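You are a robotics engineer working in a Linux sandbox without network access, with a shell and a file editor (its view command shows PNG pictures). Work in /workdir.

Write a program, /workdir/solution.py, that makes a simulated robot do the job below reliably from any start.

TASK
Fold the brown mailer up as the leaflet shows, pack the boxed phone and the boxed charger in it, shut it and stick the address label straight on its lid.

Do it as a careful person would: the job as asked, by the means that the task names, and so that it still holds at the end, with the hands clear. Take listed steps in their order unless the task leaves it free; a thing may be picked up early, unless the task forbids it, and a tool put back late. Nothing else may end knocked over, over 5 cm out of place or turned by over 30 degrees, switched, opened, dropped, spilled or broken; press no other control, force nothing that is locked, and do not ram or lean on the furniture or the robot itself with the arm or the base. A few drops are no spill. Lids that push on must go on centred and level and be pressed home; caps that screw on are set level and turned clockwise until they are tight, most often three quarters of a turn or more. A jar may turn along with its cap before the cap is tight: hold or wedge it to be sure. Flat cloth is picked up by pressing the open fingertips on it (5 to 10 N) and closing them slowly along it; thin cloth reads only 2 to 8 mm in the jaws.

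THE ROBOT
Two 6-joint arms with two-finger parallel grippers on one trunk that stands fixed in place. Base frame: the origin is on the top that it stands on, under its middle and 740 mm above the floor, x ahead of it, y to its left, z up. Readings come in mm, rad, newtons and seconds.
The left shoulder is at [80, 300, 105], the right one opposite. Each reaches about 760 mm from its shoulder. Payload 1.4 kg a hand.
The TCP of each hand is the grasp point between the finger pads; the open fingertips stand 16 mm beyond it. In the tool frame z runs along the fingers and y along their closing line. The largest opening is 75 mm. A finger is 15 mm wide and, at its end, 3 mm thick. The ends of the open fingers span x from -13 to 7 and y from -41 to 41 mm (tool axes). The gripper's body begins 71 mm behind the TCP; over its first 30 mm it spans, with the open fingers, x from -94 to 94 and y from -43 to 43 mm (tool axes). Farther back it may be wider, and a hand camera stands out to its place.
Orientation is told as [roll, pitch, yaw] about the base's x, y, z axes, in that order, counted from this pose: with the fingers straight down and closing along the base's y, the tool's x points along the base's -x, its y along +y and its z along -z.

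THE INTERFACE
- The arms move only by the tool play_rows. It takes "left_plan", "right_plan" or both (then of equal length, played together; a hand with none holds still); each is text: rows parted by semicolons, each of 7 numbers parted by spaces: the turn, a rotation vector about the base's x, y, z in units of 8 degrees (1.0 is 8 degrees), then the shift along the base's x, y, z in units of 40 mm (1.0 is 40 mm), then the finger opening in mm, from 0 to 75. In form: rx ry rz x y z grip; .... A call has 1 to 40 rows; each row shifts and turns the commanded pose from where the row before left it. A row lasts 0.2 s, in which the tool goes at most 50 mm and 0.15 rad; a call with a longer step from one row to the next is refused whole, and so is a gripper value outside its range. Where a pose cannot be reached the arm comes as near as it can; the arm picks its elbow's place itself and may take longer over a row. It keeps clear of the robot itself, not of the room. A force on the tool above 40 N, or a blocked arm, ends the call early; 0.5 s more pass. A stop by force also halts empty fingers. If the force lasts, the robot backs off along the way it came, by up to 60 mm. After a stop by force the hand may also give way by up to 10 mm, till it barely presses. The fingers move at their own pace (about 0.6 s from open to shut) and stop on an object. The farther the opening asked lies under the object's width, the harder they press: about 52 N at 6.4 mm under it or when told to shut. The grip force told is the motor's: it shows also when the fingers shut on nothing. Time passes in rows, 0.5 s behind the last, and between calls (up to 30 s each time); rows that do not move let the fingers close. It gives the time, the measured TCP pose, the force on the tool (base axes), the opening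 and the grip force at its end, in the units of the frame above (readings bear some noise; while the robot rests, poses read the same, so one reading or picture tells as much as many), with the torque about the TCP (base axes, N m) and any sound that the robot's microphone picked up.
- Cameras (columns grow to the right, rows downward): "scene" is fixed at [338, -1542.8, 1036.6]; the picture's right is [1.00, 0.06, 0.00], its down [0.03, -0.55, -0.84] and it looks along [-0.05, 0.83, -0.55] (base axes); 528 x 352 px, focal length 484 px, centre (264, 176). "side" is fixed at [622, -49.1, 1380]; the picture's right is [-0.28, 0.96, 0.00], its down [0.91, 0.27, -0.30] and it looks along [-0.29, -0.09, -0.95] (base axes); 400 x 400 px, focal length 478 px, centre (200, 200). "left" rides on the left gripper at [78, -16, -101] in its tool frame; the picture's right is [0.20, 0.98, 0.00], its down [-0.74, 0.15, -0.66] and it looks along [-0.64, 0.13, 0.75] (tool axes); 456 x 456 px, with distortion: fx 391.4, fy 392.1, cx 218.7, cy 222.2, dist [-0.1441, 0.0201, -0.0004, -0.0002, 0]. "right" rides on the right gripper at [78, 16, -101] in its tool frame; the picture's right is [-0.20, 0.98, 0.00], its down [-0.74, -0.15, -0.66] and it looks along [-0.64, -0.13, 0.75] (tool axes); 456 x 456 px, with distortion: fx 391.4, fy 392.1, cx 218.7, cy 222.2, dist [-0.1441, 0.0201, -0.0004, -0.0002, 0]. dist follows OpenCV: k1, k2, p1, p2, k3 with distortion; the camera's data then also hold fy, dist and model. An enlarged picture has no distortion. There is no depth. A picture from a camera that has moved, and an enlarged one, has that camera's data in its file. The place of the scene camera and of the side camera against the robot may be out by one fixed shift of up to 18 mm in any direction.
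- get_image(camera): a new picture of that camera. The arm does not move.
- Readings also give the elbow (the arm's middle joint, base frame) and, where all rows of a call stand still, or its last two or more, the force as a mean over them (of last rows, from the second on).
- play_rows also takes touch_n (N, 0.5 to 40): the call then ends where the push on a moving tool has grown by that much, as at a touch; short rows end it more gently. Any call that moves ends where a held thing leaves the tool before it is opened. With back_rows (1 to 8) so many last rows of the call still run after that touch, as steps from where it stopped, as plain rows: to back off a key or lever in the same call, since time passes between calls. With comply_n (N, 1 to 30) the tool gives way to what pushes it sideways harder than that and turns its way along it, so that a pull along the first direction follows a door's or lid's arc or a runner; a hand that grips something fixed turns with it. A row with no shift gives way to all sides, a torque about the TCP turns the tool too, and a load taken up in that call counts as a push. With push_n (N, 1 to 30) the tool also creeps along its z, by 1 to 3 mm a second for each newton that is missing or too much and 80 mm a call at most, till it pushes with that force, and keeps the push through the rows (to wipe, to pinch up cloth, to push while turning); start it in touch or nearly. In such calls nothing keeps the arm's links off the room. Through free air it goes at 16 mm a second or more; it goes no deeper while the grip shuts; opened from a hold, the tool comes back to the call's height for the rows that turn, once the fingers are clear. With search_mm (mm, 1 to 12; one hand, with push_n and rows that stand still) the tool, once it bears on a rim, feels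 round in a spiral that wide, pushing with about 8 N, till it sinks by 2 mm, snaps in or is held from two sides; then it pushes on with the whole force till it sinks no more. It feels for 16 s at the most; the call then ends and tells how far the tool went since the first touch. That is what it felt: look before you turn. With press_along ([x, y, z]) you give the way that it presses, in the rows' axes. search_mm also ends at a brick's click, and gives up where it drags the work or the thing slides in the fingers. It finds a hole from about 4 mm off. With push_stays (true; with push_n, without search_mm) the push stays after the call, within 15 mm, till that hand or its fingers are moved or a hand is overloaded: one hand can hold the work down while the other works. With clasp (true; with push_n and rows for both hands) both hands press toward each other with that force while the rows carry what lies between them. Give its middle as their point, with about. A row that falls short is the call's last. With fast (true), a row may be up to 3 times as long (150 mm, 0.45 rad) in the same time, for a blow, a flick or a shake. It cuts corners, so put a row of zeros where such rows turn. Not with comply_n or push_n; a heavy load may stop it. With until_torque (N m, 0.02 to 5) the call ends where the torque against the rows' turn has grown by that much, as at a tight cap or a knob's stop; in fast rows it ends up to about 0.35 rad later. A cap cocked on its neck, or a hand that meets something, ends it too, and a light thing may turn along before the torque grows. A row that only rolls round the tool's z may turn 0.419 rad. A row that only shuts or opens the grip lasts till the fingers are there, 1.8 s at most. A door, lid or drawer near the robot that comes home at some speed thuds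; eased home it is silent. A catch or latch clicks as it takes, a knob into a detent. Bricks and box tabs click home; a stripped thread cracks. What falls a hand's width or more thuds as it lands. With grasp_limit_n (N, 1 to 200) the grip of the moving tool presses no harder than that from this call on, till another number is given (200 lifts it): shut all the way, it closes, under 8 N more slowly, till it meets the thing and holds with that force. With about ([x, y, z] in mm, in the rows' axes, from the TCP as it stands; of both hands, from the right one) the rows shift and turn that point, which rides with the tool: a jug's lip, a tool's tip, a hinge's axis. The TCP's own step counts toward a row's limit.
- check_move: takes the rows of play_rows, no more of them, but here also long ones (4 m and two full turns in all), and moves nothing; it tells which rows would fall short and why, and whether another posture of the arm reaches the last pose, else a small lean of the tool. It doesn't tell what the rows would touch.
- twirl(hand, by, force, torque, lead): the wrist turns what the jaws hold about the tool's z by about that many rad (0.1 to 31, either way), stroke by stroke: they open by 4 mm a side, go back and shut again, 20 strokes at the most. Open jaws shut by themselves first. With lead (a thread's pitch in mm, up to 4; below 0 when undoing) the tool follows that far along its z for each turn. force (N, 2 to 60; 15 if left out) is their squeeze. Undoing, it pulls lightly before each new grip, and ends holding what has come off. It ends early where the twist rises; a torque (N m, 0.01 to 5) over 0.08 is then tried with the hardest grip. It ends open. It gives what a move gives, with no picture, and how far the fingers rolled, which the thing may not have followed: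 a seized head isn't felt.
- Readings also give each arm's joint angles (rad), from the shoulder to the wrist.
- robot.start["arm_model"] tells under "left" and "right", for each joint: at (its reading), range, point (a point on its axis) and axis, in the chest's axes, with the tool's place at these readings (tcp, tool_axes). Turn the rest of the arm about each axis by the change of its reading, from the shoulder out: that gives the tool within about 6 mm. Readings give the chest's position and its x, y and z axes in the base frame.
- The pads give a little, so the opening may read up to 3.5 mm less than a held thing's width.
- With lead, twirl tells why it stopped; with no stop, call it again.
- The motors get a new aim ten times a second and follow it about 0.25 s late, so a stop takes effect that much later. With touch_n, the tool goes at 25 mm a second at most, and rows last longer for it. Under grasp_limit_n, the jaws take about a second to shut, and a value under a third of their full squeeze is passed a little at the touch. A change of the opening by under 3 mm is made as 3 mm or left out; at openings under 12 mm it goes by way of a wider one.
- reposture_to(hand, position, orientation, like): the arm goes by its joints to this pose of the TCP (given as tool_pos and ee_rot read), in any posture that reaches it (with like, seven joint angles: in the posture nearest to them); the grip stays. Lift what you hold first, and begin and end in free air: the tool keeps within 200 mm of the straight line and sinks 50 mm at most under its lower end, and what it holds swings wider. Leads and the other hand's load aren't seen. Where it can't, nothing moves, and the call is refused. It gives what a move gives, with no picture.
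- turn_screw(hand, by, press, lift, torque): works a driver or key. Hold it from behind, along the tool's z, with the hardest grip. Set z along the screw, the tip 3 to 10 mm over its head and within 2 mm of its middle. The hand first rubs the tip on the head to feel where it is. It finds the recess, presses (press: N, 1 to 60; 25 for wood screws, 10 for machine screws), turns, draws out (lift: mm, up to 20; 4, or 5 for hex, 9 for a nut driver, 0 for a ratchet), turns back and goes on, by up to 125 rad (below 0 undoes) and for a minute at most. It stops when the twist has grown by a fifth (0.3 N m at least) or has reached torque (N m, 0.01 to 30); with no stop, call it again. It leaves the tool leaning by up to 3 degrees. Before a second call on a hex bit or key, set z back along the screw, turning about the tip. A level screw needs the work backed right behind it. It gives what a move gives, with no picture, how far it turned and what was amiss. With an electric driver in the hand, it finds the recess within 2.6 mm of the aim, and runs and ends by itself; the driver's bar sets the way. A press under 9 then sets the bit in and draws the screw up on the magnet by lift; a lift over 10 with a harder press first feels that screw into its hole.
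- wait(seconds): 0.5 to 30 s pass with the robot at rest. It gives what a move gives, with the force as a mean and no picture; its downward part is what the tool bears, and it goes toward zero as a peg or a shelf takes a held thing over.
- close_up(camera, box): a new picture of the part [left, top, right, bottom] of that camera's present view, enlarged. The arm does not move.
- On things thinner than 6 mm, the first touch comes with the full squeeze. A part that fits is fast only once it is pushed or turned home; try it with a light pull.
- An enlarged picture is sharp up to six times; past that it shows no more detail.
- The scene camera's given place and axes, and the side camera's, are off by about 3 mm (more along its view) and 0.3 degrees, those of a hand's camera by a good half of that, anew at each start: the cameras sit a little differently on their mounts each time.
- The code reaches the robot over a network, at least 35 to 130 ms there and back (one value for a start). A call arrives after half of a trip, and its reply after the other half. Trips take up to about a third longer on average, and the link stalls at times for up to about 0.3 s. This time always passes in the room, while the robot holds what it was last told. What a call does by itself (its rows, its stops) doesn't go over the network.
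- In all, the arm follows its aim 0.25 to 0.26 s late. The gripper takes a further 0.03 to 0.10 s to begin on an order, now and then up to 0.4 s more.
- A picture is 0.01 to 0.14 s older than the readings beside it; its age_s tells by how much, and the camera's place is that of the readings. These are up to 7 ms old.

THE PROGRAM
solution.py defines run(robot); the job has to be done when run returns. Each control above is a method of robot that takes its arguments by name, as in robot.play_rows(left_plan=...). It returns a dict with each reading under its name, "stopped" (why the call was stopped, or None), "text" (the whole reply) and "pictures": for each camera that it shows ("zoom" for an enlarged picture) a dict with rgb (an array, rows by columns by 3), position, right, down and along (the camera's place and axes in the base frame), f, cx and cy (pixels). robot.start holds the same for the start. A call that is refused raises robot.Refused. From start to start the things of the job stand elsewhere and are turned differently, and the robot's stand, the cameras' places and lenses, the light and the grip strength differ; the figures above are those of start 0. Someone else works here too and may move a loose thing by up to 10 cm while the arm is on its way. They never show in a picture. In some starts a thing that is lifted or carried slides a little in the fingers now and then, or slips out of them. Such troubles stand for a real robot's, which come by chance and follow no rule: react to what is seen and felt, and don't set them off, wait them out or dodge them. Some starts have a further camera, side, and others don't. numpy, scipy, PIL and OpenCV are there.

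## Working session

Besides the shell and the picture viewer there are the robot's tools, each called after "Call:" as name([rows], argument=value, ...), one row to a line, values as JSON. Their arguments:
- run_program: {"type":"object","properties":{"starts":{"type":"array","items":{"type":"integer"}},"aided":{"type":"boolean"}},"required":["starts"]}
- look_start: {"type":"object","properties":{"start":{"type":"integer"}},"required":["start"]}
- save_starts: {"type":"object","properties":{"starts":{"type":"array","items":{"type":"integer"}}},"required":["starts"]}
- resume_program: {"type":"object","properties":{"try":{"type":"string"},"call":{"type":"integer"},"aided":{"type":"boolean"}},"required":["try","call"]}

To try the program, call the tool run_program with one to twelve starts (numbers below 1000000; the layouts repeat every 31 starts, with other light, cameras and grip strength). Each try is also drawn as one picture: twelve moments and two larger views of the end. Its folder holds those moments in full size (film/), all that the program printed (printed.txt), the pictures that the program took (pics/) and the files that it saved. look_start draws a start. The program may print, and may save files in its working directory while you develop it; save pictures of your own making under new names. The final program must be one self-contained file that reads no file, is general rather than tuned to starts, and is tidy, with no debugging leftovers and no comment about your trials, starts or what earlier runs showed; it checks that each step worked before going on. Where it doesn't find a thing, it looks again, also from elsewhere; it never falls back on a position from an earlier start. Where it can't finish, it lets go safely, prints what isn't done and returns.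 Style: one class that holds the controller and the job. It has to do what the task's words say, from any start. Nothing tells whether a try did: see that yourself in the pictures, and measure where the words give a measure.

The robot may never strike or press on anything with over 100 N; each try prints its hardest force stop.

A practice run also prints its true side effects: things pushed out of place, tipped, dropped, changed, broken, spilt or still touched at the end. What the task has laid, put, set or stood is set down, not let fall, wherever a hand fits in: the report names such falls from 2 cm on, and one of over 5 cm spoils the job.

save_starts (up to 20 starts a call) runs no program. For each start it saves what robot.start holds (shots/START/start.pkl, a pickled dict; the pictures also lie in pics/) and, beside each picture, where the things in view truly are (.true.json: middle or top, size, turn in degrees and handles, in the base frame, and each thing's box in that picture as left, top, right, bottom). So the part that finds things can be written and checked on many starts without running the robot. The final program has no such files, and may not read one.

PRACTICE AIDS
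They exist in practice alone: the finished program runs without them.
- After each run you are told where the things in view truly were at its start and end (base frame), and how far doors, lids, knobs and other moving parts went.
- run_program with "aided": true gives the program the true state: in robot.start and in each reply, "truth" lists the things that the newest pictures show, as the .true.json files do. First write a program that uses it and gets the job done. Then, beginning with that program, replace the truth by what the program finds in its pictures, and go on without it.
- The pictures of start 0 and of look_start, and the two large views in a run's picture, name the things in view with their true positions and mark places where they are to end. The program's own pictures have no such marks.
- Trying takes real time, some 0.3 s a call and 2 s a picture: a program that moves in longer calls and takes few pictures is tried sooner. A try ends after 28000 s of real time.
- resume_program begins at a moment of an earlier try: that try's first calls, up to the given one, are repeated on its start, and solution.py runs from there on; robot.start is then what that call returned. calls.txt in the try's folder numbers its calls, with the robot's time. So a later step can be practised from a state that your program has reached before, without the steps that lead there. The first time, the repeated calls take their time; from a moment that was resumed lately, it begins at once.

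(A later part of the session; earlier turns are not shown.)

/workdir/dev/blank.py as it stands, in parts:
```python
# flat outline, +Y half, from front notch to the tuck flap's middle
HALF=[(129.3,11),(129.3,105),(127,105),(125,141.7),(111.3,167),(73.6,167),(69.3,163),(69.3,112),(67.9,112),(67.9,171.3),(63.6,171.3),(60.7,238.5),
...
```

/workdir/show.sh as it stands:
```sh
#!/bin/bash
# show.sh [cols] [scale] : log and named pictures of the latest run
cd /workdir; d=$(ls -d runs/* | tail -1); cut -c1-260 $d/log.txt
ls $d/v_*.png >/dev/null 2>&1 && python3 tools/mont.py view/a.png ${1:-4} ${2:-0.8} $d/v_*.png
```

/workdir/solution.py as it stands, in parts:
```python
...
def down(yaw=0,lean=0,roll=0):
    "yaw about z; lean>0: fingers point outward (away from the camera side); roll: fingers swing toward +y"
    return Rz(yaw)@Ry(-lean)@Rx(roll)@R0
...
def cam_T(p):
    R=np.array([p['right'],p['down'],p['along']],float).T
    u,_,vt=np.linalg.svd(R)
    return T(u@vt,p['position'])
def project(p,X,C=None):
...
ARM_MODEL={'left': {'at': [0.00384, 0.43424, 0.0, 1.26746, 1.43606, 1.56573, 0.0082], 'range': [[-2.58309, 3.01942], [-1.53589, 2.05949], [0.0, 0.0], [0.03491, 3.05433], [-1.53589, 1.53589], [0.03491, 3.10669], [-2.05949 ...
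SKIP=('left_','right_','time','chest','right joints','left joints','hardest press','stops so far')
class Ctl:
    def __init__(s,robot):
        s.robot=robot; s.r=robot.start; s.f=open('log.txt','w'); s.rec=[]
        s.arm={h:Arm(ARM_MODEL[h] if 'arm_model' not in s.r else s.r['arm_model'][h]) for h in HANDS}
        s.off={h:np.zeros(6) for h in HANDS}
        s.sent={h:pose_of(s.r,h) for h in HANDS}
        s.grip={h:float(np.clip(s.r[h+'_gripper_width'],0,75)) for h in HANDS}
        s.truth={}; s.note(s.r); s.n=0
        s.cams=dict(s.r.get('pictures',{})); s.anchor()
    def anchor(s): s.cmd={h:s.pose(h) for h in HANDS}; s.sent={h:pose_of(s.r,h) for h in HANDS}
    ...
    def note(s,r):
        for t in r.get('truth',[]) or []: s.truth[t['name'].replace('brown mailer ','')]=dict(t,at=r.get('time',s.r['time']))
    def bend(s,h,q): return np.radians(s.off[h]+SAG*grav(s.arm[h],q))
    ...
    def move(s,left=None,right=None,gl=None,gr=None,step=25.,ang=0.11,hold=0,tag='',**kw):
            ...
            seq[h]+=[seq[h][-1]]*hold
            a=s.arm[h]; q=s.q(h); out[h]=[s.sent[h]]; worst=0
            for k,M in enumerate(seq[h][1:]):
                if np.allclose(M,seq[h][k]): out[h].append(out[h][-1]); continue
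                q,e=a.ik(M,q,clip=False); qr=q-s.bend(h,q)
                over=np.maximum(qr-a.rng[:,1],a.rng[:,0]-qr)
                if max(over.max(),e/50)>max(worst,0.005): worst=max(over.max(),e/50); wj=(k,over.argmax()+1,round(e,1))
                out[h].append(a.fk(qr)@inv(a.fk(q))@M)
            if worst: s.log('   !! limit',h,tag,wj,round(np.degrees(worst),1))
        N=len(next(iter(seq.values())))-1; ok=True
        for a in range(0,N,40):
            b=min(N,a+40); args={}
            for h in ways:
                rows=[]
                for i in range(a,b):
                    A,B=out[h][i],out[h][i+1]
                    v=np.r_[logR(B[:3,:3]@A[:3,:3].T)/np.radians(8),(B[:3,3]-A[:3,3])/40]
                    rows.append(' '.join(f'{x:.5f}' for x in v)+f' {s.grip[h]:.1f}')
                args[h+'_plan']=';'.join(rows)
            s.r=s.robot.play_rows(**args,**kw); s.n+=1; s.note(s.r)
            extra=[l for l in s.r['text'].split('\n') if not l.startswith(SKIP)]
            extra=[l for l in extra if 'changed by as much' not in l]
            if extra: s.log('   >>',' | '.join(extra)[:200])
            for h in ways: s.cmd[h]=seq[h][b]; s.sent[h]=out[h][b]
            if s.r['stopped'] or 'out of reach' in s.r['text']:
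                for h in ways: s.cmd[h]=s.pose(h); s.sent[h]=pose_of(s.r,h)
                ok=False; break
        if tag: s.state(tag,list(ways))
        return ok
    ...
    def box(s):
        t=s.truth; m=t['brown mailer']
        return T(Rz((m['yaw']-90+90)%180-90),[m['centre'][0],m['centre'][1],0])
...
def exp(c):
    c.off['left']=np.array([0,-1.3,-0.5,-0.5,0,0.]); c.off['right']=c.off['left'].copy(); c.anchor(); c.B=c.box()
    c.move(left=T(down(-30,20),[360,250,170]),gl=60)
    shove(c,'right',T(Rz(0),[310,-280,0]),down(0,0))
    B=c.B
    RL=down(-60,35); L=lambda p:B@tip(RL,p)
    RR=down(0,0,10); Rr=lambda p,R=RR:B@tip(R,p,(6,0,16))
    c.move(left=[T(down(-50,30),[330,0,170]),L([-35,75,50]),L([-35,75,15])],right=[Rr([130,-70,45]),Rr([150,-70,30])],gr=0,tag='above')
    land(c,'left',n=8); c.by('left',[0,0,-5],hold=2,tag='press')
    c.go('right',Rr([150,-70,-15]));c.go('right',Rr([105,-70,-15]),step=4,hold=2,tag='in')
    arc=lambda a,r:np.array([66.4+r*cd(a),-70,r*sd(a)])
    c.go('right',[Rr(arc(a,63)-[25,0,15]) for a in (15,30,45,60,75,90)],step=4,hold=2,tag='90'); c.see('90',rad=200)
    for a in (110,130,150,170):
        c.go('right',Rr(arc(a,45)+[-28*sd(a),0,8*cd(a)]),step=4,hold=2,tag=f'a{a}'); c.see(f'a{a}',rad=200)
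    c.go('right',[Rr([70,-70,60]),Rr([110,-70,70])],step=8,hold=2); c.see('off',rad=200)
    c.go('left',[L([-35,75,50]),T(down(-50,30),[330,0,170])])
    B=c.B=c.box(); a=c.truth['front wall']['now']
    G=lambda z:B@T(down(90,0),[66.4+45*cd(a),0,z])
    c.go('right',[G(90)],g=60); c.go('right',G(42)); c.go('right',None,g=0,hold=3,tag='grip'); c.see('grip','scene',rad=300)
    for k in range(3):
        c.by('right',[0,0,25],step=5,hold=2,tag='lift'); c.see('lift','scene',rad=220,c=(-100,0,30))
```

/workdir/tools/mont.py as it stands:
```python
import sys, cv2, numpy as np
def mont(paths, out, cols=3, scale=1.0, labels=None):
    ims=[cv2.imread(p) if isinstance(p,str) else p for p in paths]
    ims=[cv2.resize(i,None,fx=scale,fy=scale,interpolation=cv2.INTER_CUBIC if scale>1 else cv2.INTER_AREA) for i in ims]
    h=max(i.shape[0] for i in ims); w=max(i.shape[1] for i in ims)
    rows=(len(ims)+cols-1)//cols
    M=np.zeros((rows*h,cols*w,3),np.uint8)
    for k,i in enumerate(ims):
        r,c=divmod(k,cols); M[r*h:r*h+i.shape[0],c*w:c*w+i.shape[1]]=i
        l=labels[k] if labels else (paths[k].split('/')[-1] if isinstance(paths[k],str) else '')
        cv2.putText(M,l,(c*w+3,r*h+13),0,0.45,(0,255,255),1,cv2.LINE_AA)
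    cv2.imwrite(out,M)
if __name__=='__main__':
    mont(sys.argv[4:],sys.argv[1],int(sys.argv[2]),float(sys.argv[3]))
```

```bash
cd /workdir; rm -rf shots/1000 shots/1001 shots/1002 shots/20417 shots/333333 shots/777001 shots/54321 shots/999983; mkdir -p src old; cp -r dev old/dev0
cat > src/a_head.py <<'EOF'
"""Folds a roll-end mailer, packs a phone and a charger in it, shuts it and labels it.

Lengths are in mm and angles in degrees; joint angles alone are in radians. Poses are 4 x 4 matrices.
The mailer's frame has its origin under the middle of its floor, X toward the front wall and Z up.
"""
import cv2
import numpy as np
from scipy.ndimage import map_coordinates

HANDS = ('left', 'right')
OTHER = {'left': 'right', 'right': 'left'}
JOINTS = [0, 1, 3, 4, 5, 6]
TOOL_DOWN = np.diag([-1.0, 1.0, -1.0])
UP = np.array([0.0, 0.0, 1.0])
TIP = np.array([-3.0, 0.0, 16.0])
SAG_PER_NM = np.array([0.0, 0.14, 0.14, 0.55, 0.55, 0.0])

CARD = 3.0
# Each panel: parent, a point of its crease, the axis that folds it inward, and its outline in the flat blank.
PANELS = {
    'floor': (None, None, None, [(66.4, 108.2), (-66.4, 108.2), (-66.4, -108.2), (66.4, -108.2)]),
    'front': ('floor', (66.4, 0), (0, -1), [(66.4, -105), (129.3, -105), (129.3, 105), (66.4, 105)]),
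    'back': ('floor', (-66.4, 0), (0, 1), [(-66.4, 105), (-129.3, 105), (-129.3, -105), (-66.4, -105)]),
    'lid': ('back', (-129.3, 0), (0, 1), [(-129.3, 97), (-259, 97), (-259, -97), (-129.3, -97)]),
    'flap': ('lid', (-259, 0), (0, 1), [(-259, 92.5), (-296, 92.5), (-310, 86), (-315.7, 72),
                                        (-315.7, -72), (-310, -86), (-296, -92.5), (-259, -92.5)]),
}
for side in (1, -1):
    ear = [(69.3, 104.8), (127, 104.8), (125, 141.7), (111.3, 167), (69.3, 167)]
    for name, parent, crease, outline in (
            ('front ear', 'front', 104.8, ear),
            ('back ear', 'back', 104.8, [(-x, y) for x, y in ear[::-1]]),
            ('wing', 'lid', 96.4, [(-132.4, 96.4), (-134, 105), (-138, 114.6), (-146, 124), (-157, 133),
                                   (-186, 150.7), (-233, 150.7), (-252, 96.4)][::-1]),
            ('outer', 'floor', 108.2, [(67.9, 108.2), (67.9, 171.2), (-67.9, 171.2), (-67.9, 108.2)]),
            ('rim', ('outer', side), 171.2, [(63.6, 171.2), (63.6, 178), (-63.6, 178), (-63.6, 171.2)]),
            ('inner', ('rim', side), 178.0, [(63.6, 178), (60.7, 238.5), (-60.7, 238.5), (-63.6, 178)])):
        PANELS[name, side] = (parent, (0, side * crease), (side, 0), [(x, side * y) for x, y in outline][::side])


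def vec(*values):
    return np.array(values, float)


def norm(v):
    return float(np.linalg.norm(v))


def unit(v):
    return np.asarray(v, float) / norm(v)


def sin(degrees):
    return np.sin(np.radians(degrees))


def cos(degrees):
    return np.cos(np.radians(degrees))


def wrap(degrees, period=360.0):
    return (degrees + period / 2) % period - period / 2


def bearing(v):
    return float(np.degrees(np.arctan2(v[1], v[0])))


def rotation(vector):
    """The rotation matrix of a rotation vector in degrees."""
    return cv2.Rodrigues(np.radians(np.asarray(vector, float)))[0]


def rotation_vector(matrix):
    return np.degrees(cv2.Rodrigues(np.ascontiguousarray(matrix[:3, :3]))[0].ravel())


def pose(axes=None, place=(0, 0, 0)):
    matrix = np.eye(4)
    matrix[:3, 3] = place
    if axes is not None:
        matrix[:3, :3] = axes
    return matrix


def shift(*offset):
    return pose(None, np.ravel(offset))


def turn(vector, centre):
    """The motion that turns by a rotation vector about a point."""
    axes = rotation(vector)
    return pose(axes, centre - axes @ centre)


def flat_pose(x, y, yaw):
    return pose(rotation([0, 0, yaw]), (x, y, 0))


def yaw_of(matrix):
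    return bearing(matrix[:2, 0])


def inverse(matrix):
    return pose(matrix[:3, :3].T, -matrix[:3, :3].T @ matrix[:3, 3])


def apply(matrix, points):
    return np.asarray(points, float) @ matrix[:3, :3].T + matrix[:3, 3]


def nearest_axes(matrix):
    u, _, vt = np.linalg.svd(matrix)
    return u @ vt


def between(first, last, part):
    step = rotation_vector(last[:3, :3] @ first[:3, :3].T)
    return pose(rotation(step * part) @ first[:3, :3], first[:3, 3] + part * (last[:3, 3] - first[:3, 3]))


def tool_axes(camera, lean=0.0, roll=0.0):
    """Axes of a tool whose camera is at the given bearing.

    With lean the fingers point away from the camera's side, with roll they swing along their closing line.
    """
    return rotation([0, 0, camera + 180]) @ rotation([0, -lean, 0]) @ rotation([roll, 0, 0]) @ TOOL_DOWN


def tip_pose(axes, place, point=TIP):
    """The pose of the TCP that puts a point of the tool at a place."""
    return pose(axes, np.asarray(place, float) - axes @ np.asarray(point, float))


def panel_pose(name, folds):
    """The motion that takes a panel from the flat blank to its folded place."""
    parent, crease, axis, _ = PANELS[name]
    if parent is None:
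        return np.eye(4)
    return panel_pose(parent, folds) @ turn(vec(*axis, 0) * folds.get(name, 0.0), vec(*crease, CARD / 2))

EOF
cat > src/b_arm.py <<'EOF'

class MailerJob:
    """The controller of both arms, what they see, and the job."""

    def __init__(self, robot):
        self.robot = robot
        self.reading = robot.start
        self.arms = {hand: self.arm_geometry(robot.start['arm_model'][hand]) for hand in HANDS}
        self.joint_offset = {hand: vec(0, -1.3, -0.4, -0.4, 0, 0) for hand in HANDS}
        self.grip = {hand: float(np.clip(robot.start[hand + '_gripper_width'], 0, 75)) for hand in HANDS}
        self.aim, self.sent = {}, {}
        self.anchor(*HANDS)
        self.box = np.eye(4)
        self.folds = {name: 0.0 for name in PANELS if name != 'floor'}

    # ---------------------------------------------------------------- kinematics

    def arm_geometry(self, model):
        """The arm's axes and links in the posture nearest to the model's that points the tool straight down."""
        chest = vec(*self.reading['chest position'])
        arm = {'at': np.array(model['at'])[JOINTS], 'range': np.array(model['range'])[JOINTS],
               'point': np.array(model['point'])[JOINTS] + chest,
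               'axis': np.array([unit(model['axis'][j]) for j in JOINTS]),
               'tool': pose(nearest_axes(np.array(model['tool_axes']).T), model['tcp'] + chest)}
        home = vec(0, *arm['at'][1:3], np.pi - arm['at'][1:3].sum(), np.pi / 2, 0)
        links = self.links(arm, home)
        point = np.array([apply(link, p) for link, p in zip(links, arm['point'])])
        axis = np.array([link[:3, :3] @ a for link, a in zip(links, arm['axis'])])
        tool = links[-1] @ arm['tool']
        wrist = vec(point[5, 0], point[5, 1], point[4, 2])
        plane = [complex(p[0] - point[0, 0], p[2]) for p in (point[1], point[2], point[3], wrist)]
        return dict(arm, at=home, point=point, axis=axis, tool=tool, plane=plane, wrist=apply(inverse(tool), wrist))

    @staticmethod
    def links(arm, joints):
        motion, links = np.eye(4), []
        for axis, point, angle in zip(arm['axis'], arm['point'], np.degrees(joints - arm['at'])):
            motion = motion @ turn(axis * angle, point)
            links.append(motion)
        return links

    def forward(self, hand, joints):
        arm = self.arms[hand]
        return self.links(arm, joints)[-1] @ arm['tool']

    def solve(self, hand, target):
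        """The joint angles of a pose, and by how many degrees they stay within their ranges."""
        arm = self.arms[hand]
        wrist = apply(target, arm['wrist']) - vec(*arm['point'][0, :2], 0)
        heading = bearing(wrist)
        m = rotation([0, 0, -heading]) @ target[:3, :3] @ TOOL_DOWN
        pitch = np.arctan2(m[0, 2], m[2, 2])
        swing = -np.arcsin(np.clip(m[1, 2], -1, 1))
        spin = np.arctan2(m[1, 0], m[1, 1])
        shoulder, elbow, knuckle, centre = arm['plane']
        upper, fore = elbow - shoulder, knuckle - elbow
        span = complex(norm(wrist[:2]), wrist[2]) + (knuckle - centre) * np.exp(-1j * pitch) - shoulder
        cosine = (abs(span) ** 2 - abs(upper) ** 2 - abs(fore) ** 2) / (2 * abs(upper) * abs(fore))
        bend = np.angle(fore / upper) + np.arccos(np.clip(cosine, -1, 1))
        lift = -np.angle(span / (upper + fore * np.exp(-1j * bend)))
        sense = np.sign([arm['axis'][0, 2], 1, 1, 1, arm['axis'][4, 0], arm['axis'][5, 2]])
        joints = arm['at'] + sense * vec(np.radians(heading), lift, bend, pitch - lift - bend, swing, spin)
        room = np.degrees(min((joints - arm['range'][:, 0]).min(), (arm['range'][:, 1] - joints).min()))
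        return joints, min(room, 100 * (0.95 - cosine))

    def sag(self, hand, joints):
        """How far the arm's own weight bends each joint beyond its reading."""
        arm = self.arms[hand]
        links, point = self.links(arm, joints), arm['point']
        middles = ((point[1] + point[2]) / 2, (point[2] + point[3]) / 2 + [40, 0, 0], point[4],
                   point[5] + [0, 0, 20], point[5] + [-5, 0, -50])
        middles = np.array([apply(link, middle) for link, middle in zip(links[1:], middles)])
        weights = 9.81e-3 * vec(1.3, 0.9, 0.45, 0.35, 0.7)
        torque = np.zeros(6)
        for j in range(1, 6):
            axis = links[j][:3, :3] @ arm['axis'][j]
            lever = weights[j - 1:] @ (middles[j - 1:] - apply(links[j], point[j]))
            torque[j] = axis[1] * lever[0] - axis[0] * lever[1]
        return SAG_PER_NM * torque

    def joint_error(self, hand, joints):
        return np.radians(self.joint_offset[hand] + self.sag(hand, joints))

    # ---------------------------------------------------------------- readings

    def joints(self, hand):
        return np.array(self.reading[hand + '_joint angles'])[JOINTS]

    def read_pose(self, hand):
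        roll, pitch, yaw = np.degrees(self.reading[hand + '_ee_rot'])
        axes = rotation([0, 0, yaw]) @ rotation([0, pitch, 0]) @ rotation([roll, 0, 0]) @ TOOL_DOWN
        return pose(axes, self.reading[hand + '_tool_pos'])

    def tool(self, hand):
        """Where the TCP truly is: its reading, corrected for the joints' offsets and sag."""
        joints = self.joints(hand)
        true = self.forward(hand, joints + self.joint_error(hand, joints))
        return true @ inverse(self.forward(hand, joints)) @ self.read_pose(hand)

    def tip(self, hand):
        return apply(self.tool(hand), TIP)

    def force(self, hand):
        return np.array(self.reading.get(hand + '_mean force', self.reading[hand + '_wrist_force']))

    def opening(self, hand):
        return self.reading[hand + '_gripper_width']

    # ---------------------------------------------------------------- motion

    def anchor(self, *hands):
        """Count the next rows from where the hands have got to."""
        for hand in hands:
            self.aim[hand], self.sent[hand] = self.tool(hand), self.read_pose(hand)

    def command(self, hand, target):
        """The pose to ask for so that the TCP truly gets to the target."""
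        joints, _ = self.solve(hand, target)
        asked = self.forward(hand, joints - self.joint_error(hand, joints))
        return asked @ inverse(self.forward(hand, joints)) @ target

    def play(self, paths, grips=None, step=25.0, rest=0, **options):
        """Take the hands through their poses together. Returns whether the rows ran to their end."""
        self.grip.update(grips or {})
        paths = {hand: list(paths.get(hand) or [self.aim[hand]]) for hand in {*paths, *(grips or ())}}
        rows = {hand: [self.aim[hand]] for hand in paths}
        for k in range(max(map(len, paths.values()))):
            legs = {hand: (rows[hand][-1], path[min(k, len(path) - 1)]) for hand, path in paths.items()}
            count = max(max(norm(b[:3, 3] - a[:3, 3]) / step, norm(rotation_vector(b @ inverse(a))) / min(7, step))
                        for a, b in legs.values())
            count = max(1, int(np.ceil(count - 1e-6)))
            for hand, (a, b) in legs.items():
                rows[hand] += [between(a, b, (i + 1) / count) for i in range(count)]
        rows = {hand: poses[1:] + poses[-1:] * rest for hand, poses in rows.items()}
        for first in range(0, len(next(iter(rows.values()))), 40):
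            plans = {hand + '_plan': ';'.join(self.row(hand, target) for target in poses[first:first + 40])
                     for hand, poses in rows.items()}
            self.take(self.robot.play_rows(**plans, **options))
            if self.reading['stopped'] or 'out of reach' in self.reading['text']:
                self.anchor(*rows)
                return False
        return True

    def row(self, hand, target):
        last = self.sent[hand]
        if not np.allclose(target, self.aim[hand], atol=1e-6):
            self.sent[hand] = self.command(hand, target)
        self.aim[hand] = target
        numbers = [*rotation_vector(self.sent[hand] @ inverse(last)) / 8, *(self.sent[hand] - last)[:3, 3] / 40]
        return ' '.join(f'{number:.5f}' for number in numbers) + f' {self.grip[hand]:.1f}'

    def take(self, reply):
        self.reading = reply

    def move(self, hand, *path, grip=None, **options):
        return self.play({hand: path}, None if grip is None else {hand: grip}, **options)

    def nudge(self, hand, offset, **options):
        return self.move(hand, shift(offset) @ self.aim[hand], **options)

    def swing(self, hand, first, last):
        """Poses from one pose to another along which every joint turns evenly."""
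        a, b = self.solve(hand, first)[0], self.solve(hand, last)[0]
        count = int(max(np.degrees(abs(b - a)).sum() / 12, norm(last[:3, 3] - first[:3, 3]) / 60)) + 1
        return [self.forward(hand, a + (b - a) * i / count) for i in range(1, count)] + [last]

    def travel(self, goals, grips=None):
        """Move through free air, by the joints, and make up for what the arms fall short."""
        self.anchor(*goals)
        paths = {}
        for hand, stops in goals.items():
            stops = [self.aim[hand], *stops]
            paths[hand] = [p for a, b in zip(stops, stops[1:]) for p in self.swing(hand, a, b)]
        done = self.play(paths, grips, step=40)
        self.anchor(*goals)
        late = {hand: stops[-1:] for hand, stops in goals.items()
                if norm(self.tip(hand) - apply(stops[-1], TIP)) > 2.5}
        return done and (not late or self.play(late))

    def strain(self, hand, goal, most=30.0, within=3.0, tries=3, **options):
        """Lead the command ahead of a loaded tool, by `most` mm at the most, until its tip is at the goal."""
        for _ in range(tries):
            miss = apply(goal, TIP) - self.tip(hand)
            if norm(miss) < within:
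                return True
            lead = apply(self.aim[hand], TIP) - apply(goal, TIP) + miss
            if not self.move(hand, shift(lead * min(1, most / norm(lead))) @ goal, step=6, **options):
                return False
        return norm(apply(goal, TIP) - self.tip(hand)) < within

    def press(self, hand, force, along=(0, 0, -1)):
        """Bear on what lies just below the fingers, and keep bearing on it."""
        return self.move(hand, rest=9, push_n=force, press_along=list(along), push_stays=True)

EOF
cat > src/z_dev.py <<'EOF'

import pickle, base64, traceback, zlib
np.set_printoptions(precision=1, suppress=True, linewidth=200)
SKIP=('left_','right_','time','chest','right joints','left joints','hardest press','stops so far')
OFF={13:([0.5,-0.9,-0.7,0.15,1.8,-0.7],[0.08,-1.68,0.1,-1.01,-0.57,2.53])}
NAMES={'front wall':'front','back wall':'back','lid':'lid','tuck flap':'flap'}
for w,s_ in(('left',-1),('right',1)):
    NAMES.update({w+' front ear':('front ear',s_),w+' back ear':('back ear',s_),w+' outer wall':('outer',s_),w+' wall top':('rim',s_),w+' inner wall':('inner',s_)})
def short(k): return k if isinstance(k,str) else ''.join(w[0] for w in k[0].split())+'+-'[k[1]<0]
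def proj(p,X):
    Y=(np.asarray(X,float)-p['position'])@np.array([p['right'],p['down'],p['along']]).T
    return np.array([p['f']*Y[0]/Y[2]+p['cx'],p['f']*Y[1]/Y[2]+p['cy']])
class Dev(MailerJob):
    def __init__(s,robot):
        s.f=open('log.txt','w'); s.rec=[]; s.n=0; s.truth={}; s.cams=dict(robot.start.get('pictures',{})); s.shown=0
        st=None
        if 'STATE' in globals():
            st=pickle.loads(zlib.decompress(base64.b64decode(STATE)))
            s.__dict__.update(st); s.robot=robot; s.reading=robot.start
        else: MailerJob.__init__(s,robot)
        s.note(robot.start)
    def log(s,*a): print(*a,file=s.f,flush=True)
    def note(s,r):
        for t in r.get('truth',[]) or []: s.truth[t['name'].replace('brown mailer ','')]=dict(t,at=r.get('time',s.reading['time']))
    def take(s,r):
        s.n+=1; s.note(r); s.reading=r
        extra=[l for l in r['text'].split('\n') if not l.startswith(SKIP) and 'changed by as much' not in l and l.strip()]
        if extra: s.log('   >>',' | '.join(extra)[:230])
    def command(s,h,M):
        q,room=s.solve(h,M)
        if room<s.__dict__.get('_worst',0): s._worst=room; s._wq=(h,np.degrees(q).round())
        return MailerJob.command(s,h,M)
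    def play(s,paths,grips=None,tag=None,**kw):
        s._worst=0; ok=MailerJob.play(s,paths,grips,**kw)
        if s._worst<0: s.log('   !! limit',round(s._worst,1),*s._wq)
        if tag: s.state(tag,{*paths,*(grips or ())})
        return ok
    def state(s,tag='',hands=HANDS):
        for h in hands:
            P=s.tool(h); C=s.aim[h]; R=s.box[:3,:3].T
            s.log(f"#{s.n} {s.reading['time']:.0f}s {tag} {h[0]} tip{apply(inverse(s.box),s.tip(h))} lag{R@(apply(C,TIP)-s.tip(h))} rl{norm(rotation_vector(C@inverse(P))):.0f} F{R@s.force(h)} w{s.opening(h)}")
    def keep(s,p,cam,name):
        s.rec.append(dict(cam=cam,name=name,pic=p,n=s.n,r={k:v for k,v in s.reading.items() if k not in('pictures','text','truth')},truth=dict(s.truth),box=s.box.copy(),folds=dict(s.folds)))
        if name: s.shown+=1; cv2.imwrite(f'v_{s.shown:02d}_{name}.png',p['rgb'][:,:,::-1])
    def pic(s,cam,name=None):
        r=s.robot.get_image(camera=cam); s.n+=1; s.note(r); p=s.cams[cam]=r['pictures'][cam]; s.keep(p,cam,name); return p
    def zoom(s,cam,c,rad,name=None):
        p=s.cams[cam]; H,W=p['rgb'].shape[:2]
        u,v=proj(p,c); w=min(H/2,p['f']*rad/norm(np.array(c)-p['position'])); wx=w*W/H
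        u=np.clip(u,wx,W-wx); v=np.clip(v,w,H-w)
        r=s.robot.close_up(camera=cam,box=[int(max(0,u-wx)),int(max(0,v-w)),int(min(W,u+wx)),int(min(H,v+w))]); s.n+=1; s.note(r)
        z=r['pictures']['zoom']; s.keep(z,cam+'_zoom',name); return z
    def true_box(s):
        m=s.truth['brown mailer']; y=yaw_of(s.box)
        return flat_pose(m['centre'][0],m['centre'][1],y+wrap(m['yaw']-90-y,180))
    def angles(s,tag=''):
        m=s.truth['brown mailer']; now=max(t['at'] for t in s.truth.values())
        for k,t in s.truth.items():
            if 'now' in t and k not in NAMES:
                NAMES[k]=('wing',-1 if 'left' in k else 1) if 'left' in k or 'right' in k else 'flap'
        s.log(f'  T#{s.n}',tag,np.array(m['centre']),round(yaw_of(s.true_box())),m['tilt'],' '.join(f"{short(NAMES[k])}={t['now']:.0f}{'?' if t['at']<now-1 else ''}" for k,t in sorted(s.truth.items()) if 'now' in t and abs(t['now'] or 0)>1))
    def see(s,name,cam='side',rad=230,c=(0,0,40),show=True):
        s.zoom(cam,apply(s.box,c),rad,name if show else None); s.angles(name)
    def sync(s):
        s.box=s.true_box()
        for k,t in s.truth.items():
            if 'now' in t and k in NAMES: s.folds[NAMES[k]]=t['now']
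    def mark(s,name):
        s.take(s.robot.wait(seconds=0.5))
        st={k:v for k,v in s.__dict__.items() if k not in('robot','f','rec','reading','shown')}
        st['cams']={k:dict(v,rgb=np.zeros(v['rgb'].shape,np.uint8)) for k,v in s.cams.items()}
        open(f'mark_{name}.txt','w').write(f'{s.n}\n'+base64.b64encode(zlib.compress(pickle.dumps(st))).decode())
        s.log('MARK',name,s.n)
def run(robot):
    c=Dev(robot)
    try: exp(c)
    except Exception: c.log(traceback.format_exc())
    finally: pickle.dump(c.rec,open('rec.pkl','wb'))
EOF
cat > mk.sh <<'EOF'
#!/bin/bash
# mk.sh experiment.py [mark file]
cd /workdir; cat src/[a-y]_*.py src/z_dev.py $1 > solution.py
if [ -n "$2" ]; then echo "STATE='$(tail -1 $2)'" >> solution.py; echo "resume $(dirname $2) call $(head -1 $2)"; fi
python3 -m py_compile solution.py
EOF
cat > tools/off.py <<'EOF'
import glob,pickle,sys,os,json
for f in sorted(glob.glob('/workdir/src/[a-y]_*.py')): exec(open(f).read())
np.set_printoptions(precision=1, suppress=True, linewidth=200)
sys.path.insert(0,'/workdir/tools')
from mont import mont
class Fake:
    def __init__(s,k): s.start=pickle.load(open(f'/workdir/shots/{k}/start.pkl','rb'))
def truth(s):
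    th={}
    for c in ['scene','side','left','right']:
        for t in json.load(open(f'/workdir/shots/{s}/pics/000_{c}.true.json'))['things']: th[t['name']]=t
    return th
EOF
cat > dev/t1.py <<'EOF'
exec(open('/workdir/tools/off.py').read())
import time
j=MailerJob(Fake(13)); print([k for k in j.reading])
rng=np.random.default_rng(0)
for h in HANDS:
    print(j.arms[h]['wrist'],j.arms[h]['plane'],j.arms[h]['axis'].round(3).tolist())
    e=0
    for i in range(200):
        q=j.arms[h]['at']+rng.uniform(-1,1,6)*[1,.5,.5,.6,1.3,2]
        P=j.forward(h,q); q2,room=j.solve(h,P); e=max(e,np.degrees(abs(q2-q)).max())
    print('max',e,j.forward(h,j.joints(h))[:3,3],j.read_pose(h)[:3,3])
t=time.time()
for i in range(1000): j.solve(h,P)
print(time.time()-t);t=time.time()
for i in range(1000): j.command(h,P)
print(time.time()-t)
for k,t in truth(13).items(): print(k,t.get('centre'),t.get('yaw'))
EOF
python3 dev/t1.py; python3 - <<'EOF'
import pickle
r=pickle.load(open('/workdir/runs/006_start13/rec.pkl','rb'))
names=set()
for e in r:
    if isinstance(e,dict) and 'truth' in e: names|=set(t['name'] if isinstance(t,dict) else t for t in e['truth'] or [])
print(names)
EOF
```

```text
['stopped', 'text', 'time', 'left_tool_pos', 'left_ee_rot', 'left_wrist_force', 'left_moment', 'left_gripper_width', 'left_grip_force', 'left_joint angles', 'left_elbow', 'right_tool_pos', 'right_ee_rot', 'right_wrist_force', 'right_moment', 'right_gripper_width', 'right_grip_force', 'right_joint angles', 'right_elbow', 'chest position', 'chest axes', 'pictures', 'arm_model']
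[ -44.    -0.  -166.3] [(20.00024343803085+105.1j), (131.10136319197264+344.6j), (381.8033525257972+372.29999999999995j), (381.822440112897+298.2617909624297j)] [[0.0, 0.0, -1.0], [0.0, 1.0, 0.0], [0.0, 1.0, 0.0], [0.0, 1.0, -0.0], [1.0, -0.0, -0.0], [0.0, -0.0, 1.0]]
max 0.021755804496159274 [398.8 297.7 131.5] [398.6 297.1 131.8]
[ -44.    -0.  -166.3] [(20.000240198140787+105.1j), (130.90135355241716+344.7j), (381.70334709983234+371.4j), (381.68979795180155+297.4587510141921j)] [[0.0, 0.0, 1.0], [-0.0, 1.0, 0.0], [-0.0, 1.0, 0.0], [-0.0, 1.0, 0.0], [-1.0, -0.0, 0.0], [-0.0, -0.0, -1.0]]
max 0.025971923104708704 [ 397.7 -298.1  131.1] [ 397.9 -297.7  130.9]
0.044547319412231445
0.3345308303833008
brown mailer [262.0, 17.0, 2.0] 92.0
boxed phone [286.0, -343.0, 9.0] -174.0
brown mailer inside None 92.0
boxed charger [173.0, -410.0, 10.0] 87.0
address label [367.0, 341.0, 75.0] 83.0
label feeder [330.0, 346.0, 38.0] 83.0
brown mailer right front ear [354.0, 155.0, 2.0] None
brown mailer right inner wall [254.0, 226.0, 2.0] None
brown mailer left inner wall [270.0, -193.0, 2.0] None
brown mailer right wall top [255.0, 191.0, 2.0] None
brown mailer left front ear [364.0, -115.0, 2.0] None
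brown mailer left wall top [268.0, -158.0, 2.0] None
brown mailer right outer wall [257.0, 156.0, 2.0] None
brown mailer left outer wall [267.0, -123.0, 2.0] None
brown mailer front wall [360.0, 20.0, 2.0] None
brown mailer right back ear [160.0, 148.0, 2.0] None
{'address label', 'brown mailer', 'right wall top', 'right inner wall', 'left front ear', 'left inner wall', 'left wall top', 'left outer wall', 'label feeder', 'right back ear', 'inside', 'lid', 'left lid wing', 'boxed charger', 'right outer wall', 'right lid wing', 'left back ear', 'front wall', 'right front ear', 'blue cloth', 'tuck flap', 'boxed phone', 'back wall', 'orange t-shirt', 'folded orange t-shirt'}
```

```bash
cd /workdir; cat > dev/h.py <<'EOF'
EDGE=398
def setup(c,k=13):
    c.joint_offset={'left':np.array(OFF[k][0]),'right':np.array(OFF[k][1])}; c.anchor(*HANDS); c.sync()
def up(P,z): return shift(0,0,z)@P
def hold(c,h,p,R,force=20,grip=50,via=()):
    P=c.box@tip_pose(R,[*p,CARD+4])
    c.travel({h:[*via,up(P,40),P]},{h:grip}); c.move(h,rest=9,push_n=force,press_along=[0,0,-1],push_stays=True,tag='hold')
def rise(c,h,z=40,grip=None):
    c.anchor(h); c.nudge(h,[0,0,z],step=12,grip=grip); c.anchor(h)
EOF
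cat > dev/x1.py <<'EOF'
def exp(c):
    setup(c)
    R=tool_axes(110,15); P=c.box@tip_pose(R,[-40,0,7])
    c.travel({'left':[up(P,60),P]},{'left':60,'right':0})
    c.move('left',rest=5,push_n=5); c.nudge('left',[55,0,0],step=4,rest=2,push_n=5,tag='drag'); rise(c,'left',25)
    c.see('drag'); c.sync()
    hold(c,'left',(-35,80),tool_axes(110,25))
    R=tool_axes(195,0,30); F=lambda p,R=R:c.box@tip_pose(R,p,(6,0,16))
    c.travel({'right':[F([150,-70,60]),F([148,-70,-15])]}); c.state('above')
    arc=lambda a,r:vec(66.4+r*cos(a),-70,r*sin(a))
    c.move('right',F([105,-70,-15]),*[F(arc(a,63)-[25,0,15]) for a in (15,30,45,60)],step=4,tag='60'); c.see('60')
    R2=tool_axes(180,0,10)
    c.move('right',*[F(arc(a,50)+[-20*sin(a),0,0],R2) for a in (70,90,110,130,150)],step=6,tag='150'); c.see('150')
    for a in (150,165,175):
        c.strain('right',F(arc(a,45)+3*vec(sin(a),0,-cos(a)),R2)); c.state(str(a)); c.see(str(a))
    c.move('right',F([30,-70,70],R2),F([100,-70,90],R2),step=10); c.see('off')
    rise(c,'left',60); c.see('off'); c.sync(); c.mark('front')
EOF
cat dev/h.py dev/x1.py > /tmp/e.py; ./mk.sh /tmp/e.py
```

```text
(no output)
```

Call:
run_program(starts=[13], aided=true)

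```text
start 13: the program ran to its end; ended at 41 s after 24 calls; force stops 0; side effects: none; picture: runs/014_start13/film.png
truly, at the start (base frame, mm): brown mailer middle [262.0, 17.0, 2.0], turned 92.0 degrees; boxed phone middle [286.0, -343.0, 9.0], turned -174.0 degrees; brown mailer inside top [258.0, 16.0, 3.0], turned 92.0 degrees; boxed charger middle [173.0, -410.0, 10.0], turned 87.0 degrees; address label middle [367.0, 341.0, 75.0], turned 83.0 degrees; label feeder middle [330.0, 346.0, 38.0], turned 83.0 degrees; brown mailer right front ear middle [354.0, 155.0, 2.0], turned to -0.0 degrees (shut 90.0, open 0.0); brown mailer right inner wall middle [254.0, 226.0, 2.0], turned to 0.0 degrees (shut 90.0, open 0.0); brown mailer left inner wall middle [270.0, -193.0, 2.0], turned to 0.0 degrees (shut 90.0, open 0.0); brown mailer right wall top middle [255.0, 191.0, 2.0], turned to 0.0 degrees (shut 90.0, open 0.0); brown mailer left front ear middle [364.0, -115.0, 2.0], turned to -0.0 degrees (shut 90.0, open 0.0); brown mailer left wall top middle [268.0, -158.0, 2.0], turned to 0.0 degrees (shut 90.0, open 0.0); brown mailer right outer wall middle [257.0, 156.0, 2.0], turned to 0.0 degrees (shut 90.0, open 0.0); brown mailer left outer wall middle [267.0, -123.0, 2.0], turned to 0.0 degrees (shut 90.0, open 0.0); brown mailer front wall middle [360.0, 20.0, 2.0], turned to 0.0 degrees (shut 90.0, open 0.0); brown mailer right back ear middle [160.0, 148.0, 2.0], turned to 0.0 degrees (shut 90.0, open 0.0)
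truly, at the end (base frame, mm): brown mailer middle [274.0, 8.0, 2.0], turned 85.0 degrees; boxed phone middle [286.0, -343.0, 9.0], turned -174.0 degrees; brown mailer inside top [270.0, 8.0, 3.0], turned 85.0 degrees; boxed charger middle [173.0, -410.0, 10.0], turned 87.0 degrees; address label middle [367.0, 341.0, 75.0], turned 83.0 degrees; brown mailer right outer wall middle [285.0, 147.0, 2.0], turned to 0.7 degrees (shut 90.0, open 0.0); brown mailer right back ear middle [189.0, 150.0, 2.0], turned to 1.3 degrees (shut 90.0, open 0.0); brown mailer right wall top middle [288.0, 182.0, 2.0], turned to -0.0 degrees (shut 90.0, open 0.0); brown mailer front wall middle [372.0, 0.0, 5.0], turned to 6.2 degrees (shut 90.0, open 0.0); brown mailer back wall middle [176.0, 15.0, 2.0], turned to 0.0 degrees (shut 90.0, open 0.0); brown mailer left front ear middle [360.0, -135.0, 5.0], turned to -0.0 degrees (shut 90.0, open 0.0); brown mailer right inner wall middle [291.0, 216.0, 3.0], turned to -0.0 degrees (shut 90.0, open 0.0); brown mailer right front ear middle [381.0, 134.0, 5.0], turned to 0.0 degrees (shut 90.0, open 0.0); brown mailer right lid wing middle [88.0, 143.0, 2.0], turned to 1.3 degrees (shut 90.0, open 0.0); brown mailer left outer wall middle [263.0, -132.0, 2.0], turned to 0.1 degrees (shut 90.0, open 0.0); brown mailer lid middle [80.0, 23.0, 2.0], turned to -0.0 degrees (shut 90.0, open 0.0)
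truly, parts that move: brown mailer right front ear turns from 90 (shut) to 0 (open) degrees: -0 at the start, -0 to -0 on the way, 0 at the end; brown mailer right inner wall turns from 90 (shut) to 0 (open) degrees: 0 at the start, 0 to 0 on the way, -0 at the end; brown mailer left inner wall turns from 90 (shut) to 0 (open) degrees: 0 at the start, -0.1 to 0 on the way, -0.1 at the end; brown mailer right wall top turns from 90 (shut) to 0 (open) degrees: 0 at the start, 0 to 0 on the way, -0 at the end; brown mailer left front ear turns from 90 (shut) to 0 (open) degrees: -0 at the start, -0 to -0 on the way, -0 at the end; brown mailer left wall top turns from 90 (shut) to 0 (open) degrees: 0 at the start, -0.1 to 0 on the way, -0.1 at the end; brown mailer right outer wall turns from 90 (shut) to 0 (open) degrees: 0 at the start, 0 to 2.2 on the way, 0.7 at the end; brown mailer left outer wall turns from 90 (shut) to 0 (open) degrees: 0 at the start, 0 to 0.1 on the way, 0.1 at the end
```

```bash
cd /workdir; ./show.sh 4 0.7
```

```text
#3 9s drag l tip[10.5 -1.4  5.3] lag[ 6.3 -0.6  2.5] rl2 F[-4.6  2.5  4.8] w59.8
  T#5 drag [286.  15.   2.] 2 0 
#8 16s hold l tip[-36.2  81.2   5.6] lag[ 1.2 -1.2  1.4] rl0 F[-1.7  6.2 21. ] w49.8
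#9 19s above l tip[-36.2  81.    5.6] lag[ 1.2 -1.   1.4] rl0 F[-1.6  6.  20.5] w49.8
#9 19s above r tip[158.1 -69.1 -15. ] lag[0. 0. 0.] rl0 F[ 0.9 -0.1  1.4] w0.0
#10 26s 60 r tip[109.2 -81.9  27.4] lag[-27.6  14.2  12.1] rl9 F[10.5 -7.1 -0.7] w0.0
  T#11 60 [275.   8.   3.] -4 1 front=26 be+=2 w+=1 o+=2
#12 30s 150 r tip[ 19.1 -66.9  25.4] lag[ 3.  -3.1 -0.4] rl1 F[2.1 0.2 0. ] w0.0
  T#13 150 [274.   8.   2.] -5 0 front=6 be+=1 w+=1?
#14 32s 150 l tip[-37.4  76.9   5.9] lag[2.4 3.1 1.1] rl1 F[-3.2  3.3 21.1] w49.7
#14 32s 150 r tip[ 39.8 -71.2  24.7] lag[ 1.1 -2.   0. ] rl1 F[-4.3 -2.1  0.3] w0.0
  T#15 150 [274.   8.   2.] -5 0 front=6 be+=1 w+=1?
#16 33s 165 l tip[-37.3  76.9   5.9] lag[2.3 3.1 1.1] rl1 F[-3.7  3.8 20.4] w49.7
#16 33s 165 r tip[ 32.  -71.6  13.7] lag[ 1.7 -0.4  0.8] rl0 F[ 3.9  2.  -0.3] w0.0
  T#17 165 [274.   8.   2.] -5 0 front=6 be+=1 w+=1?
#18 34s 175 l tip[-37.3  76.9   5.9] lag[2.3 3.1 1.1] rl1 F[-2.7  3.3 21.6] w49.7
#18 34s 175 r tip[ 30.4 -68.5   9.3] lag[ 2.2 -1.8 -1.6] rl1 F[ 0.7 -0.   1. ] w0.0
  T#19 175 [274.   8.   2.] -5 0 front=6 be+=1 w+=1?
  T#21 off [274.   8.   2.] -5 0 front=6 be+=1 w+=1
  T#23 off [274.   8.   2.] -5 0 front=6 be+=1 w+=1
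MARK front 24
```

```bash
cd /workdir; cat > dev/t2.py <<'EOF'
exec(open('/workdir/tools/off.py').read())
j=MailerJob(Fake(13))
# best hook angle at the front edge
for h,sg in(('right',1),('left',-1)):
  for x in(400,440,470):
    row=[]
    for y in(-350,-280,-200,-100,0,100,200):
        best=(-99,0)
        for roll in range(0,61,10):
            for hook in range(50,-20,-5):
                R=tool_axes(180,-hook,sg*roll)
                if min(j.solve(h,tip_pose(R,[x,y,z]))[1] for z in(-15,30))>3:
                    if hook>best[0]: best=(hook,roll)
                    break
        row.append(best)
    print(h,x,row)
EOF
python3 dev/t2.py
```

```text
right 400 [(15, 0), (15, 0), (20, 30), (40, 60), (50, 60), (50, 60), (50, 60)]
right 440 [(10, 0), (10, 0), (15, 40), (30, 60), (45, 60), (50, 60), (20, 60)]
right 470 [(5, 0), (5, 0), (10, 30), (25, 60), (35, 60), (30, 60), (5, 60)]
left 400 [(-99, 0), (5, 60), (50, 60), (50, 60), (50, 60), (40, 60), (20, 30)]
left 440 [(-99, 0), (-15, 60), (20, 60), (50, 60), (45, 60), (30, 60), (15, 40)]
left 470 [(-99, 0), (-99, 0), (5, 60), (30, 60), (35, 60), (25, 60), (10, 30)]
```

```bash
cd /workdir; cat > dev/x1.py <<'EOF'
def exp(c):
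    setup(c)
    R=tool_axes(110,15); P=c.box@tip_pose(R,[-20,0,7])
    c.travel({'left':[up(P,60),P]},{'left':60,'right':0})
    c.move('left',rest=5,push_n=5); c.nudge('left',[68,0,0],step=4,rest=2,push_n=5,tag='drag'); rise(c,'left',25)
    c.see('drag'); c.sync()
    hold(c,'left',(-30,45),tool_axes(110,30),25,60)
    Y=-45
    R=tool_axes(180,-35,45); F=lambda p,R=R:c.box@tip_pose(R,p,(6,0,16))
    c.travel({'right':[F([160,Y,60]),F([150,Y,-15])]}); c.state('above')
    arc=lambda a,r:vec(66.4+r*cos(a),Y,r*sin(a))
    c.move('right',F([116,Y,-15]),step=6,tag='in'); c.see('in','scene')
    c.move('right',*[F(arc(a,48)+[-12*sin(a),0,0]) for a in (0,20,40,60)],step=6,tag='60'); c.see('60')
    c.move('right',*[F(arc(a,48)+[-16*sin(a),0,0]) for a in (80,100,120)],step=6,tag='120'); c.see('120')
    for a in (135,150,165,175):
        c.strain('right',F(arc(a,45)+3*vec(sin(a),0,-cos(a)))); c.state(str(a),['right']); c.see(str(a))
    c.move('right',F([30,Y,70]),F([100,Y,90]),step=10); c.see('off')
    rise(c,'left',60); c.see('off'); c.sync(); c.mark('front')
EOF
cat dev/h.py dev/x1.py > /tmp/e.py; ./mk.sh /tmp/e.py
```

```text
(no output)
```

Call:
run_program(starts=[13], aided=true)

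```text
start 13: the program ran to its end; ended at 40 s after 25 calls; force stops 1, the hardest at 48 N; side effects: post box is still touched; post box left front ear is still touched; picture: runs/015_start13/film.png
truly, at the start (base frame, mm): brown mailer middle [262.0, 17.0, 2.0], turned 92.0 degrees; boxed phone middle [286.0, -343.0, 9.0], turned -174.0 degrees; brown mailer inside top [258.0, 16.0, 3.0], turned 92.0 degrees; boxed charger middle [173.0, -410.0, 10.0], turned 87.0 degrees; address label middle [367.0, 341.0, 75.0], turned 83.0 degrees; label feeder middle [330.0, 346.0, 38.0], turned 83.0 degrees; brown mailer right front ear middle [354.0, 155.0, 2.0], turned to -0.0 degrees (shut 90.0, open 0.0); brown mailer right inner wall middle [254.0, 226.0, 2.0], turned to 0.0 degrees (shut 90.0, open 0.0); brown mailer left inner wall middle [270.0, -193.0, 2.0], turned to 0.0 degrees (shut 90.0, open 0.0); brown mailer right wall top middle [255.0, 191.0, 2.0], turned to 0.0 degrees (shut 90.0, open 0.0); brown mailer left front ear middle [364.0, -115.0, 2.0], turned to -0.0 degrees (shut 90.0, open 0.0); brown mailer left wall top middle [268.0, -158.0, 2.0], turned to 0.0 degrees (shut 90.0, open 0.0); brown mailer right outer wall middle [257.0, 156.0, 2.0], turned to 0.0 degrees (shut 90.0, open 0.0); brown mailer left outer wall middle [267.0, -123.0, 2.0], turned to 0.0 degrees (shut 90.0, open 0.0); brown mailer front wall middle [360.0, 20.0, 2.0], turned to 0.0 degrees (shut 90.0, open 0.0); brown mailer right back ear middle [160.0, 148.0, 2.0], turned to 0.0 degrees (shut 90.0, open 0.0)
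truly, at the end (base frame, mm): brown mailer middle [300.0, 14.0, 2.0], turned 91.0 degrees; boxed phone middle [286.0, -343.0, 9.0], turned -174.0 degrees; brown mailer inside top [296.0, 14.0, 3.0], turned 91.0 degrees; boxed charger middle [173.0, -410.0, 10.0], turned 87.0 degrees; address label middle [367.0, 341.0, 75.0], turned 83.0 degrees; brown mailer back wall middle [202.0, 12.0, 2.0], turned to 0.1 degrees (shut 90.0, open 0.0); brown mailer front wall middle [398.0, 17.0, 2.0], turned to -0.6 degrees (shut 90.0, open 0.0); brown mailer right outer wall middle [296.0, 154.0, 2.0], turned to 0.0 degrees (shut 90.0, open 0.0); brown mailer left outer wall middle [304.0, -126.0, 2.0], turned to 0.0 degrees (shut 90.0, open 0.0); brown mailer left front ear middle [400.0, -118.0, 2.0], turned to -0.0 degrees (shut 90.0, open 0.0); brown mailer right back ear middle [200.0, 146.0, 2.0], turned to 0.0 degrees (shut 90.0, open 0.0); brown mailer right wall top middle [296.0, 189.0, 2.0], turned to -0.0 degrees (shut 90.0, open 0.0); brown mailer left wall top middle [305.0, -161.0, 2.0], turned to 0.0 degrees (shut 90.0, open 0.0); brown mailer right front ear middle [393.0, 151.0, 2.0], turned to 1.0 degrees (shut 90.0, open 0.0); brown mailer right inner wall middle [295.0, 223.0, 2.0], turned to -0.0 degrees (shut 90.0, open 0.0); brown mailer left inner wall middle [305.0, -195.0, 2.0], turned to -0.0 degrees (shut 90.0, open 0.0)
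truly, parts that move: brown mailer right front ear turns from 90 (shut) to 0 (open) degrees: -0 at the start, -0 to 1 on the way, 1 at the end; brown mailer right inner wall turns from 90 (shut) to 0 (open) degrees: 0 at the start, 0 to 0 on the way, -0 at the end; brown mailer left inner wall turns from 90 (shut) to 0 (open) degrees: 0 at the start, 0 to 0 on the way, -0 at the end; brown mailer right wall top turns from 90 (shut) to 0 (open) degrees: 0 at the start, 0 to 0 on the way, -0 at the end; brown mailer left front ear turns from 90 (shut) to 0 (open) degrees: -0 at the start, -0.1 to 0.1 on the way, -0 at the end; brown mailer left wall top turns from 90 (shut) to 0 (open) degrees: 0 at the start, 0 to 0 on the way, 0 at the end; brown mailer right outer wall turns from 90 (shut) to 0 (open) degrees: 0 at the start, 0 to 0 on the way, 0 at the end; brown mailer left outer wall turns from 90 (shut) to 0 (open) degrees: 0 at the start, 0 to 0 on the way, 0 at the end
```

```bash
cd /workdir; ./show.sh 4 0.7
```

```text
#3 10s drag l tip[43.7 -2.1  4.6] lag[ 5.6 -0.4  3.7] rl1 F[-4.6  2.1  4.2] w59.8
  T#5 drag [300.  15.   2.] 1 0 
#8 17s hold l tip[-31.8  46.6   3.8] lag[ 1.8 -1.6  3.2] rl1 F[-4.1  9.1 25.4] w59.9
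   >> right hand out of reach, approached as far as the arm can: row 6 (row 6: joint 4 at its end (1 is at the shoulder); short by 14.0 mm and 0.052 rad)
   !! limit -34.4 right [ 16.  79.  14. 107.  38.  20.]
#9 19s above l tip[-31.9  46.3   3.5] lag[ 1.9 -1.3  3.5] rl1 F[-4.2 10.  26.1] w59.9
#9 19s above r tip[ 123.3 -241.6   94.7] lag[0. 0. 0.] rl0 F[-2.8 -0.5  0. ] w0.0
#10 27s in r tip[130.3 -36.3  -3.7] lag[ -6.9  -8.7 -16.5] rl4 F[-1.3 -3.3  7.7] w0.0
  T#11 in [300.  14.   2.] 1 0 
#12 30s 60 r tip[ 87.6 -41.4  35.9] lag[-0.2 -3.6  0.5] rl1 F[6.2 0.6 0. ] w0.0
  T#13 60 [300.  14.   2.] 1 0 
#14 33s 120 r tip[ 37.5 -42.2  36.1] lag[-1.6 -2.8  0.3] rl0 F[ 4.2  0.4 -0.8] w0.0
  T#15 120 [300.  14.   2.] 1 0 
#16 34s 135 r tip[ 45.2 -43.3  30.3] lag[-2.7 -4.4 -1.2] rl0 F[-5.2 -0.3  0.3] w0.0
  T#17 135 [300.  14.   2.] 1 0 
#20 37s 150 r tip[ 38.2 -44.1  22.7] lag[ -9.7  -7.9 -10.4] rl4 F[ 5.9 -1.3 14.9] w0.0
  T#21 150 [300.  14.   2.] 1 0 
   >> stopped in row 2 (right hand): the force on the tool passed its limit at 48 N (the readings are from after the stop); the commanded pose is now the measured one
#24 40s 165 r tip[ 38.7 -42.7  25.3] lag[0. 0. 0.] rl0 F[-0.6 -3.6 14.2] w0.0
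  T#25 165 [300.  14.   2.] 1 0 
Traceback (most recent call last):
  File "solution.py", line 411, in run
    try: exp(c)
         ~~~^^^
  File "solution.py", line 438, in exp
    c.strain('right',F(arc(a,45)+3*vec(sin(a),0,-cos(a)))); c.state(str(a),['right']); c.see(str(a))
    ~~~~~~~~^^^^^^^^^^^^^^^^^^^^^^^^^^^^^^^^^^^^^^^^^^^^^^
  File "solution.py", line 328, in strain
    if not self.move(hand, shift(lead * min(1, most / norm(lead))) @ goal, step=6, **options):
                                               ~~~~~^~~~~~~~~~~~
ZeroDivisionError: float division by zero
```

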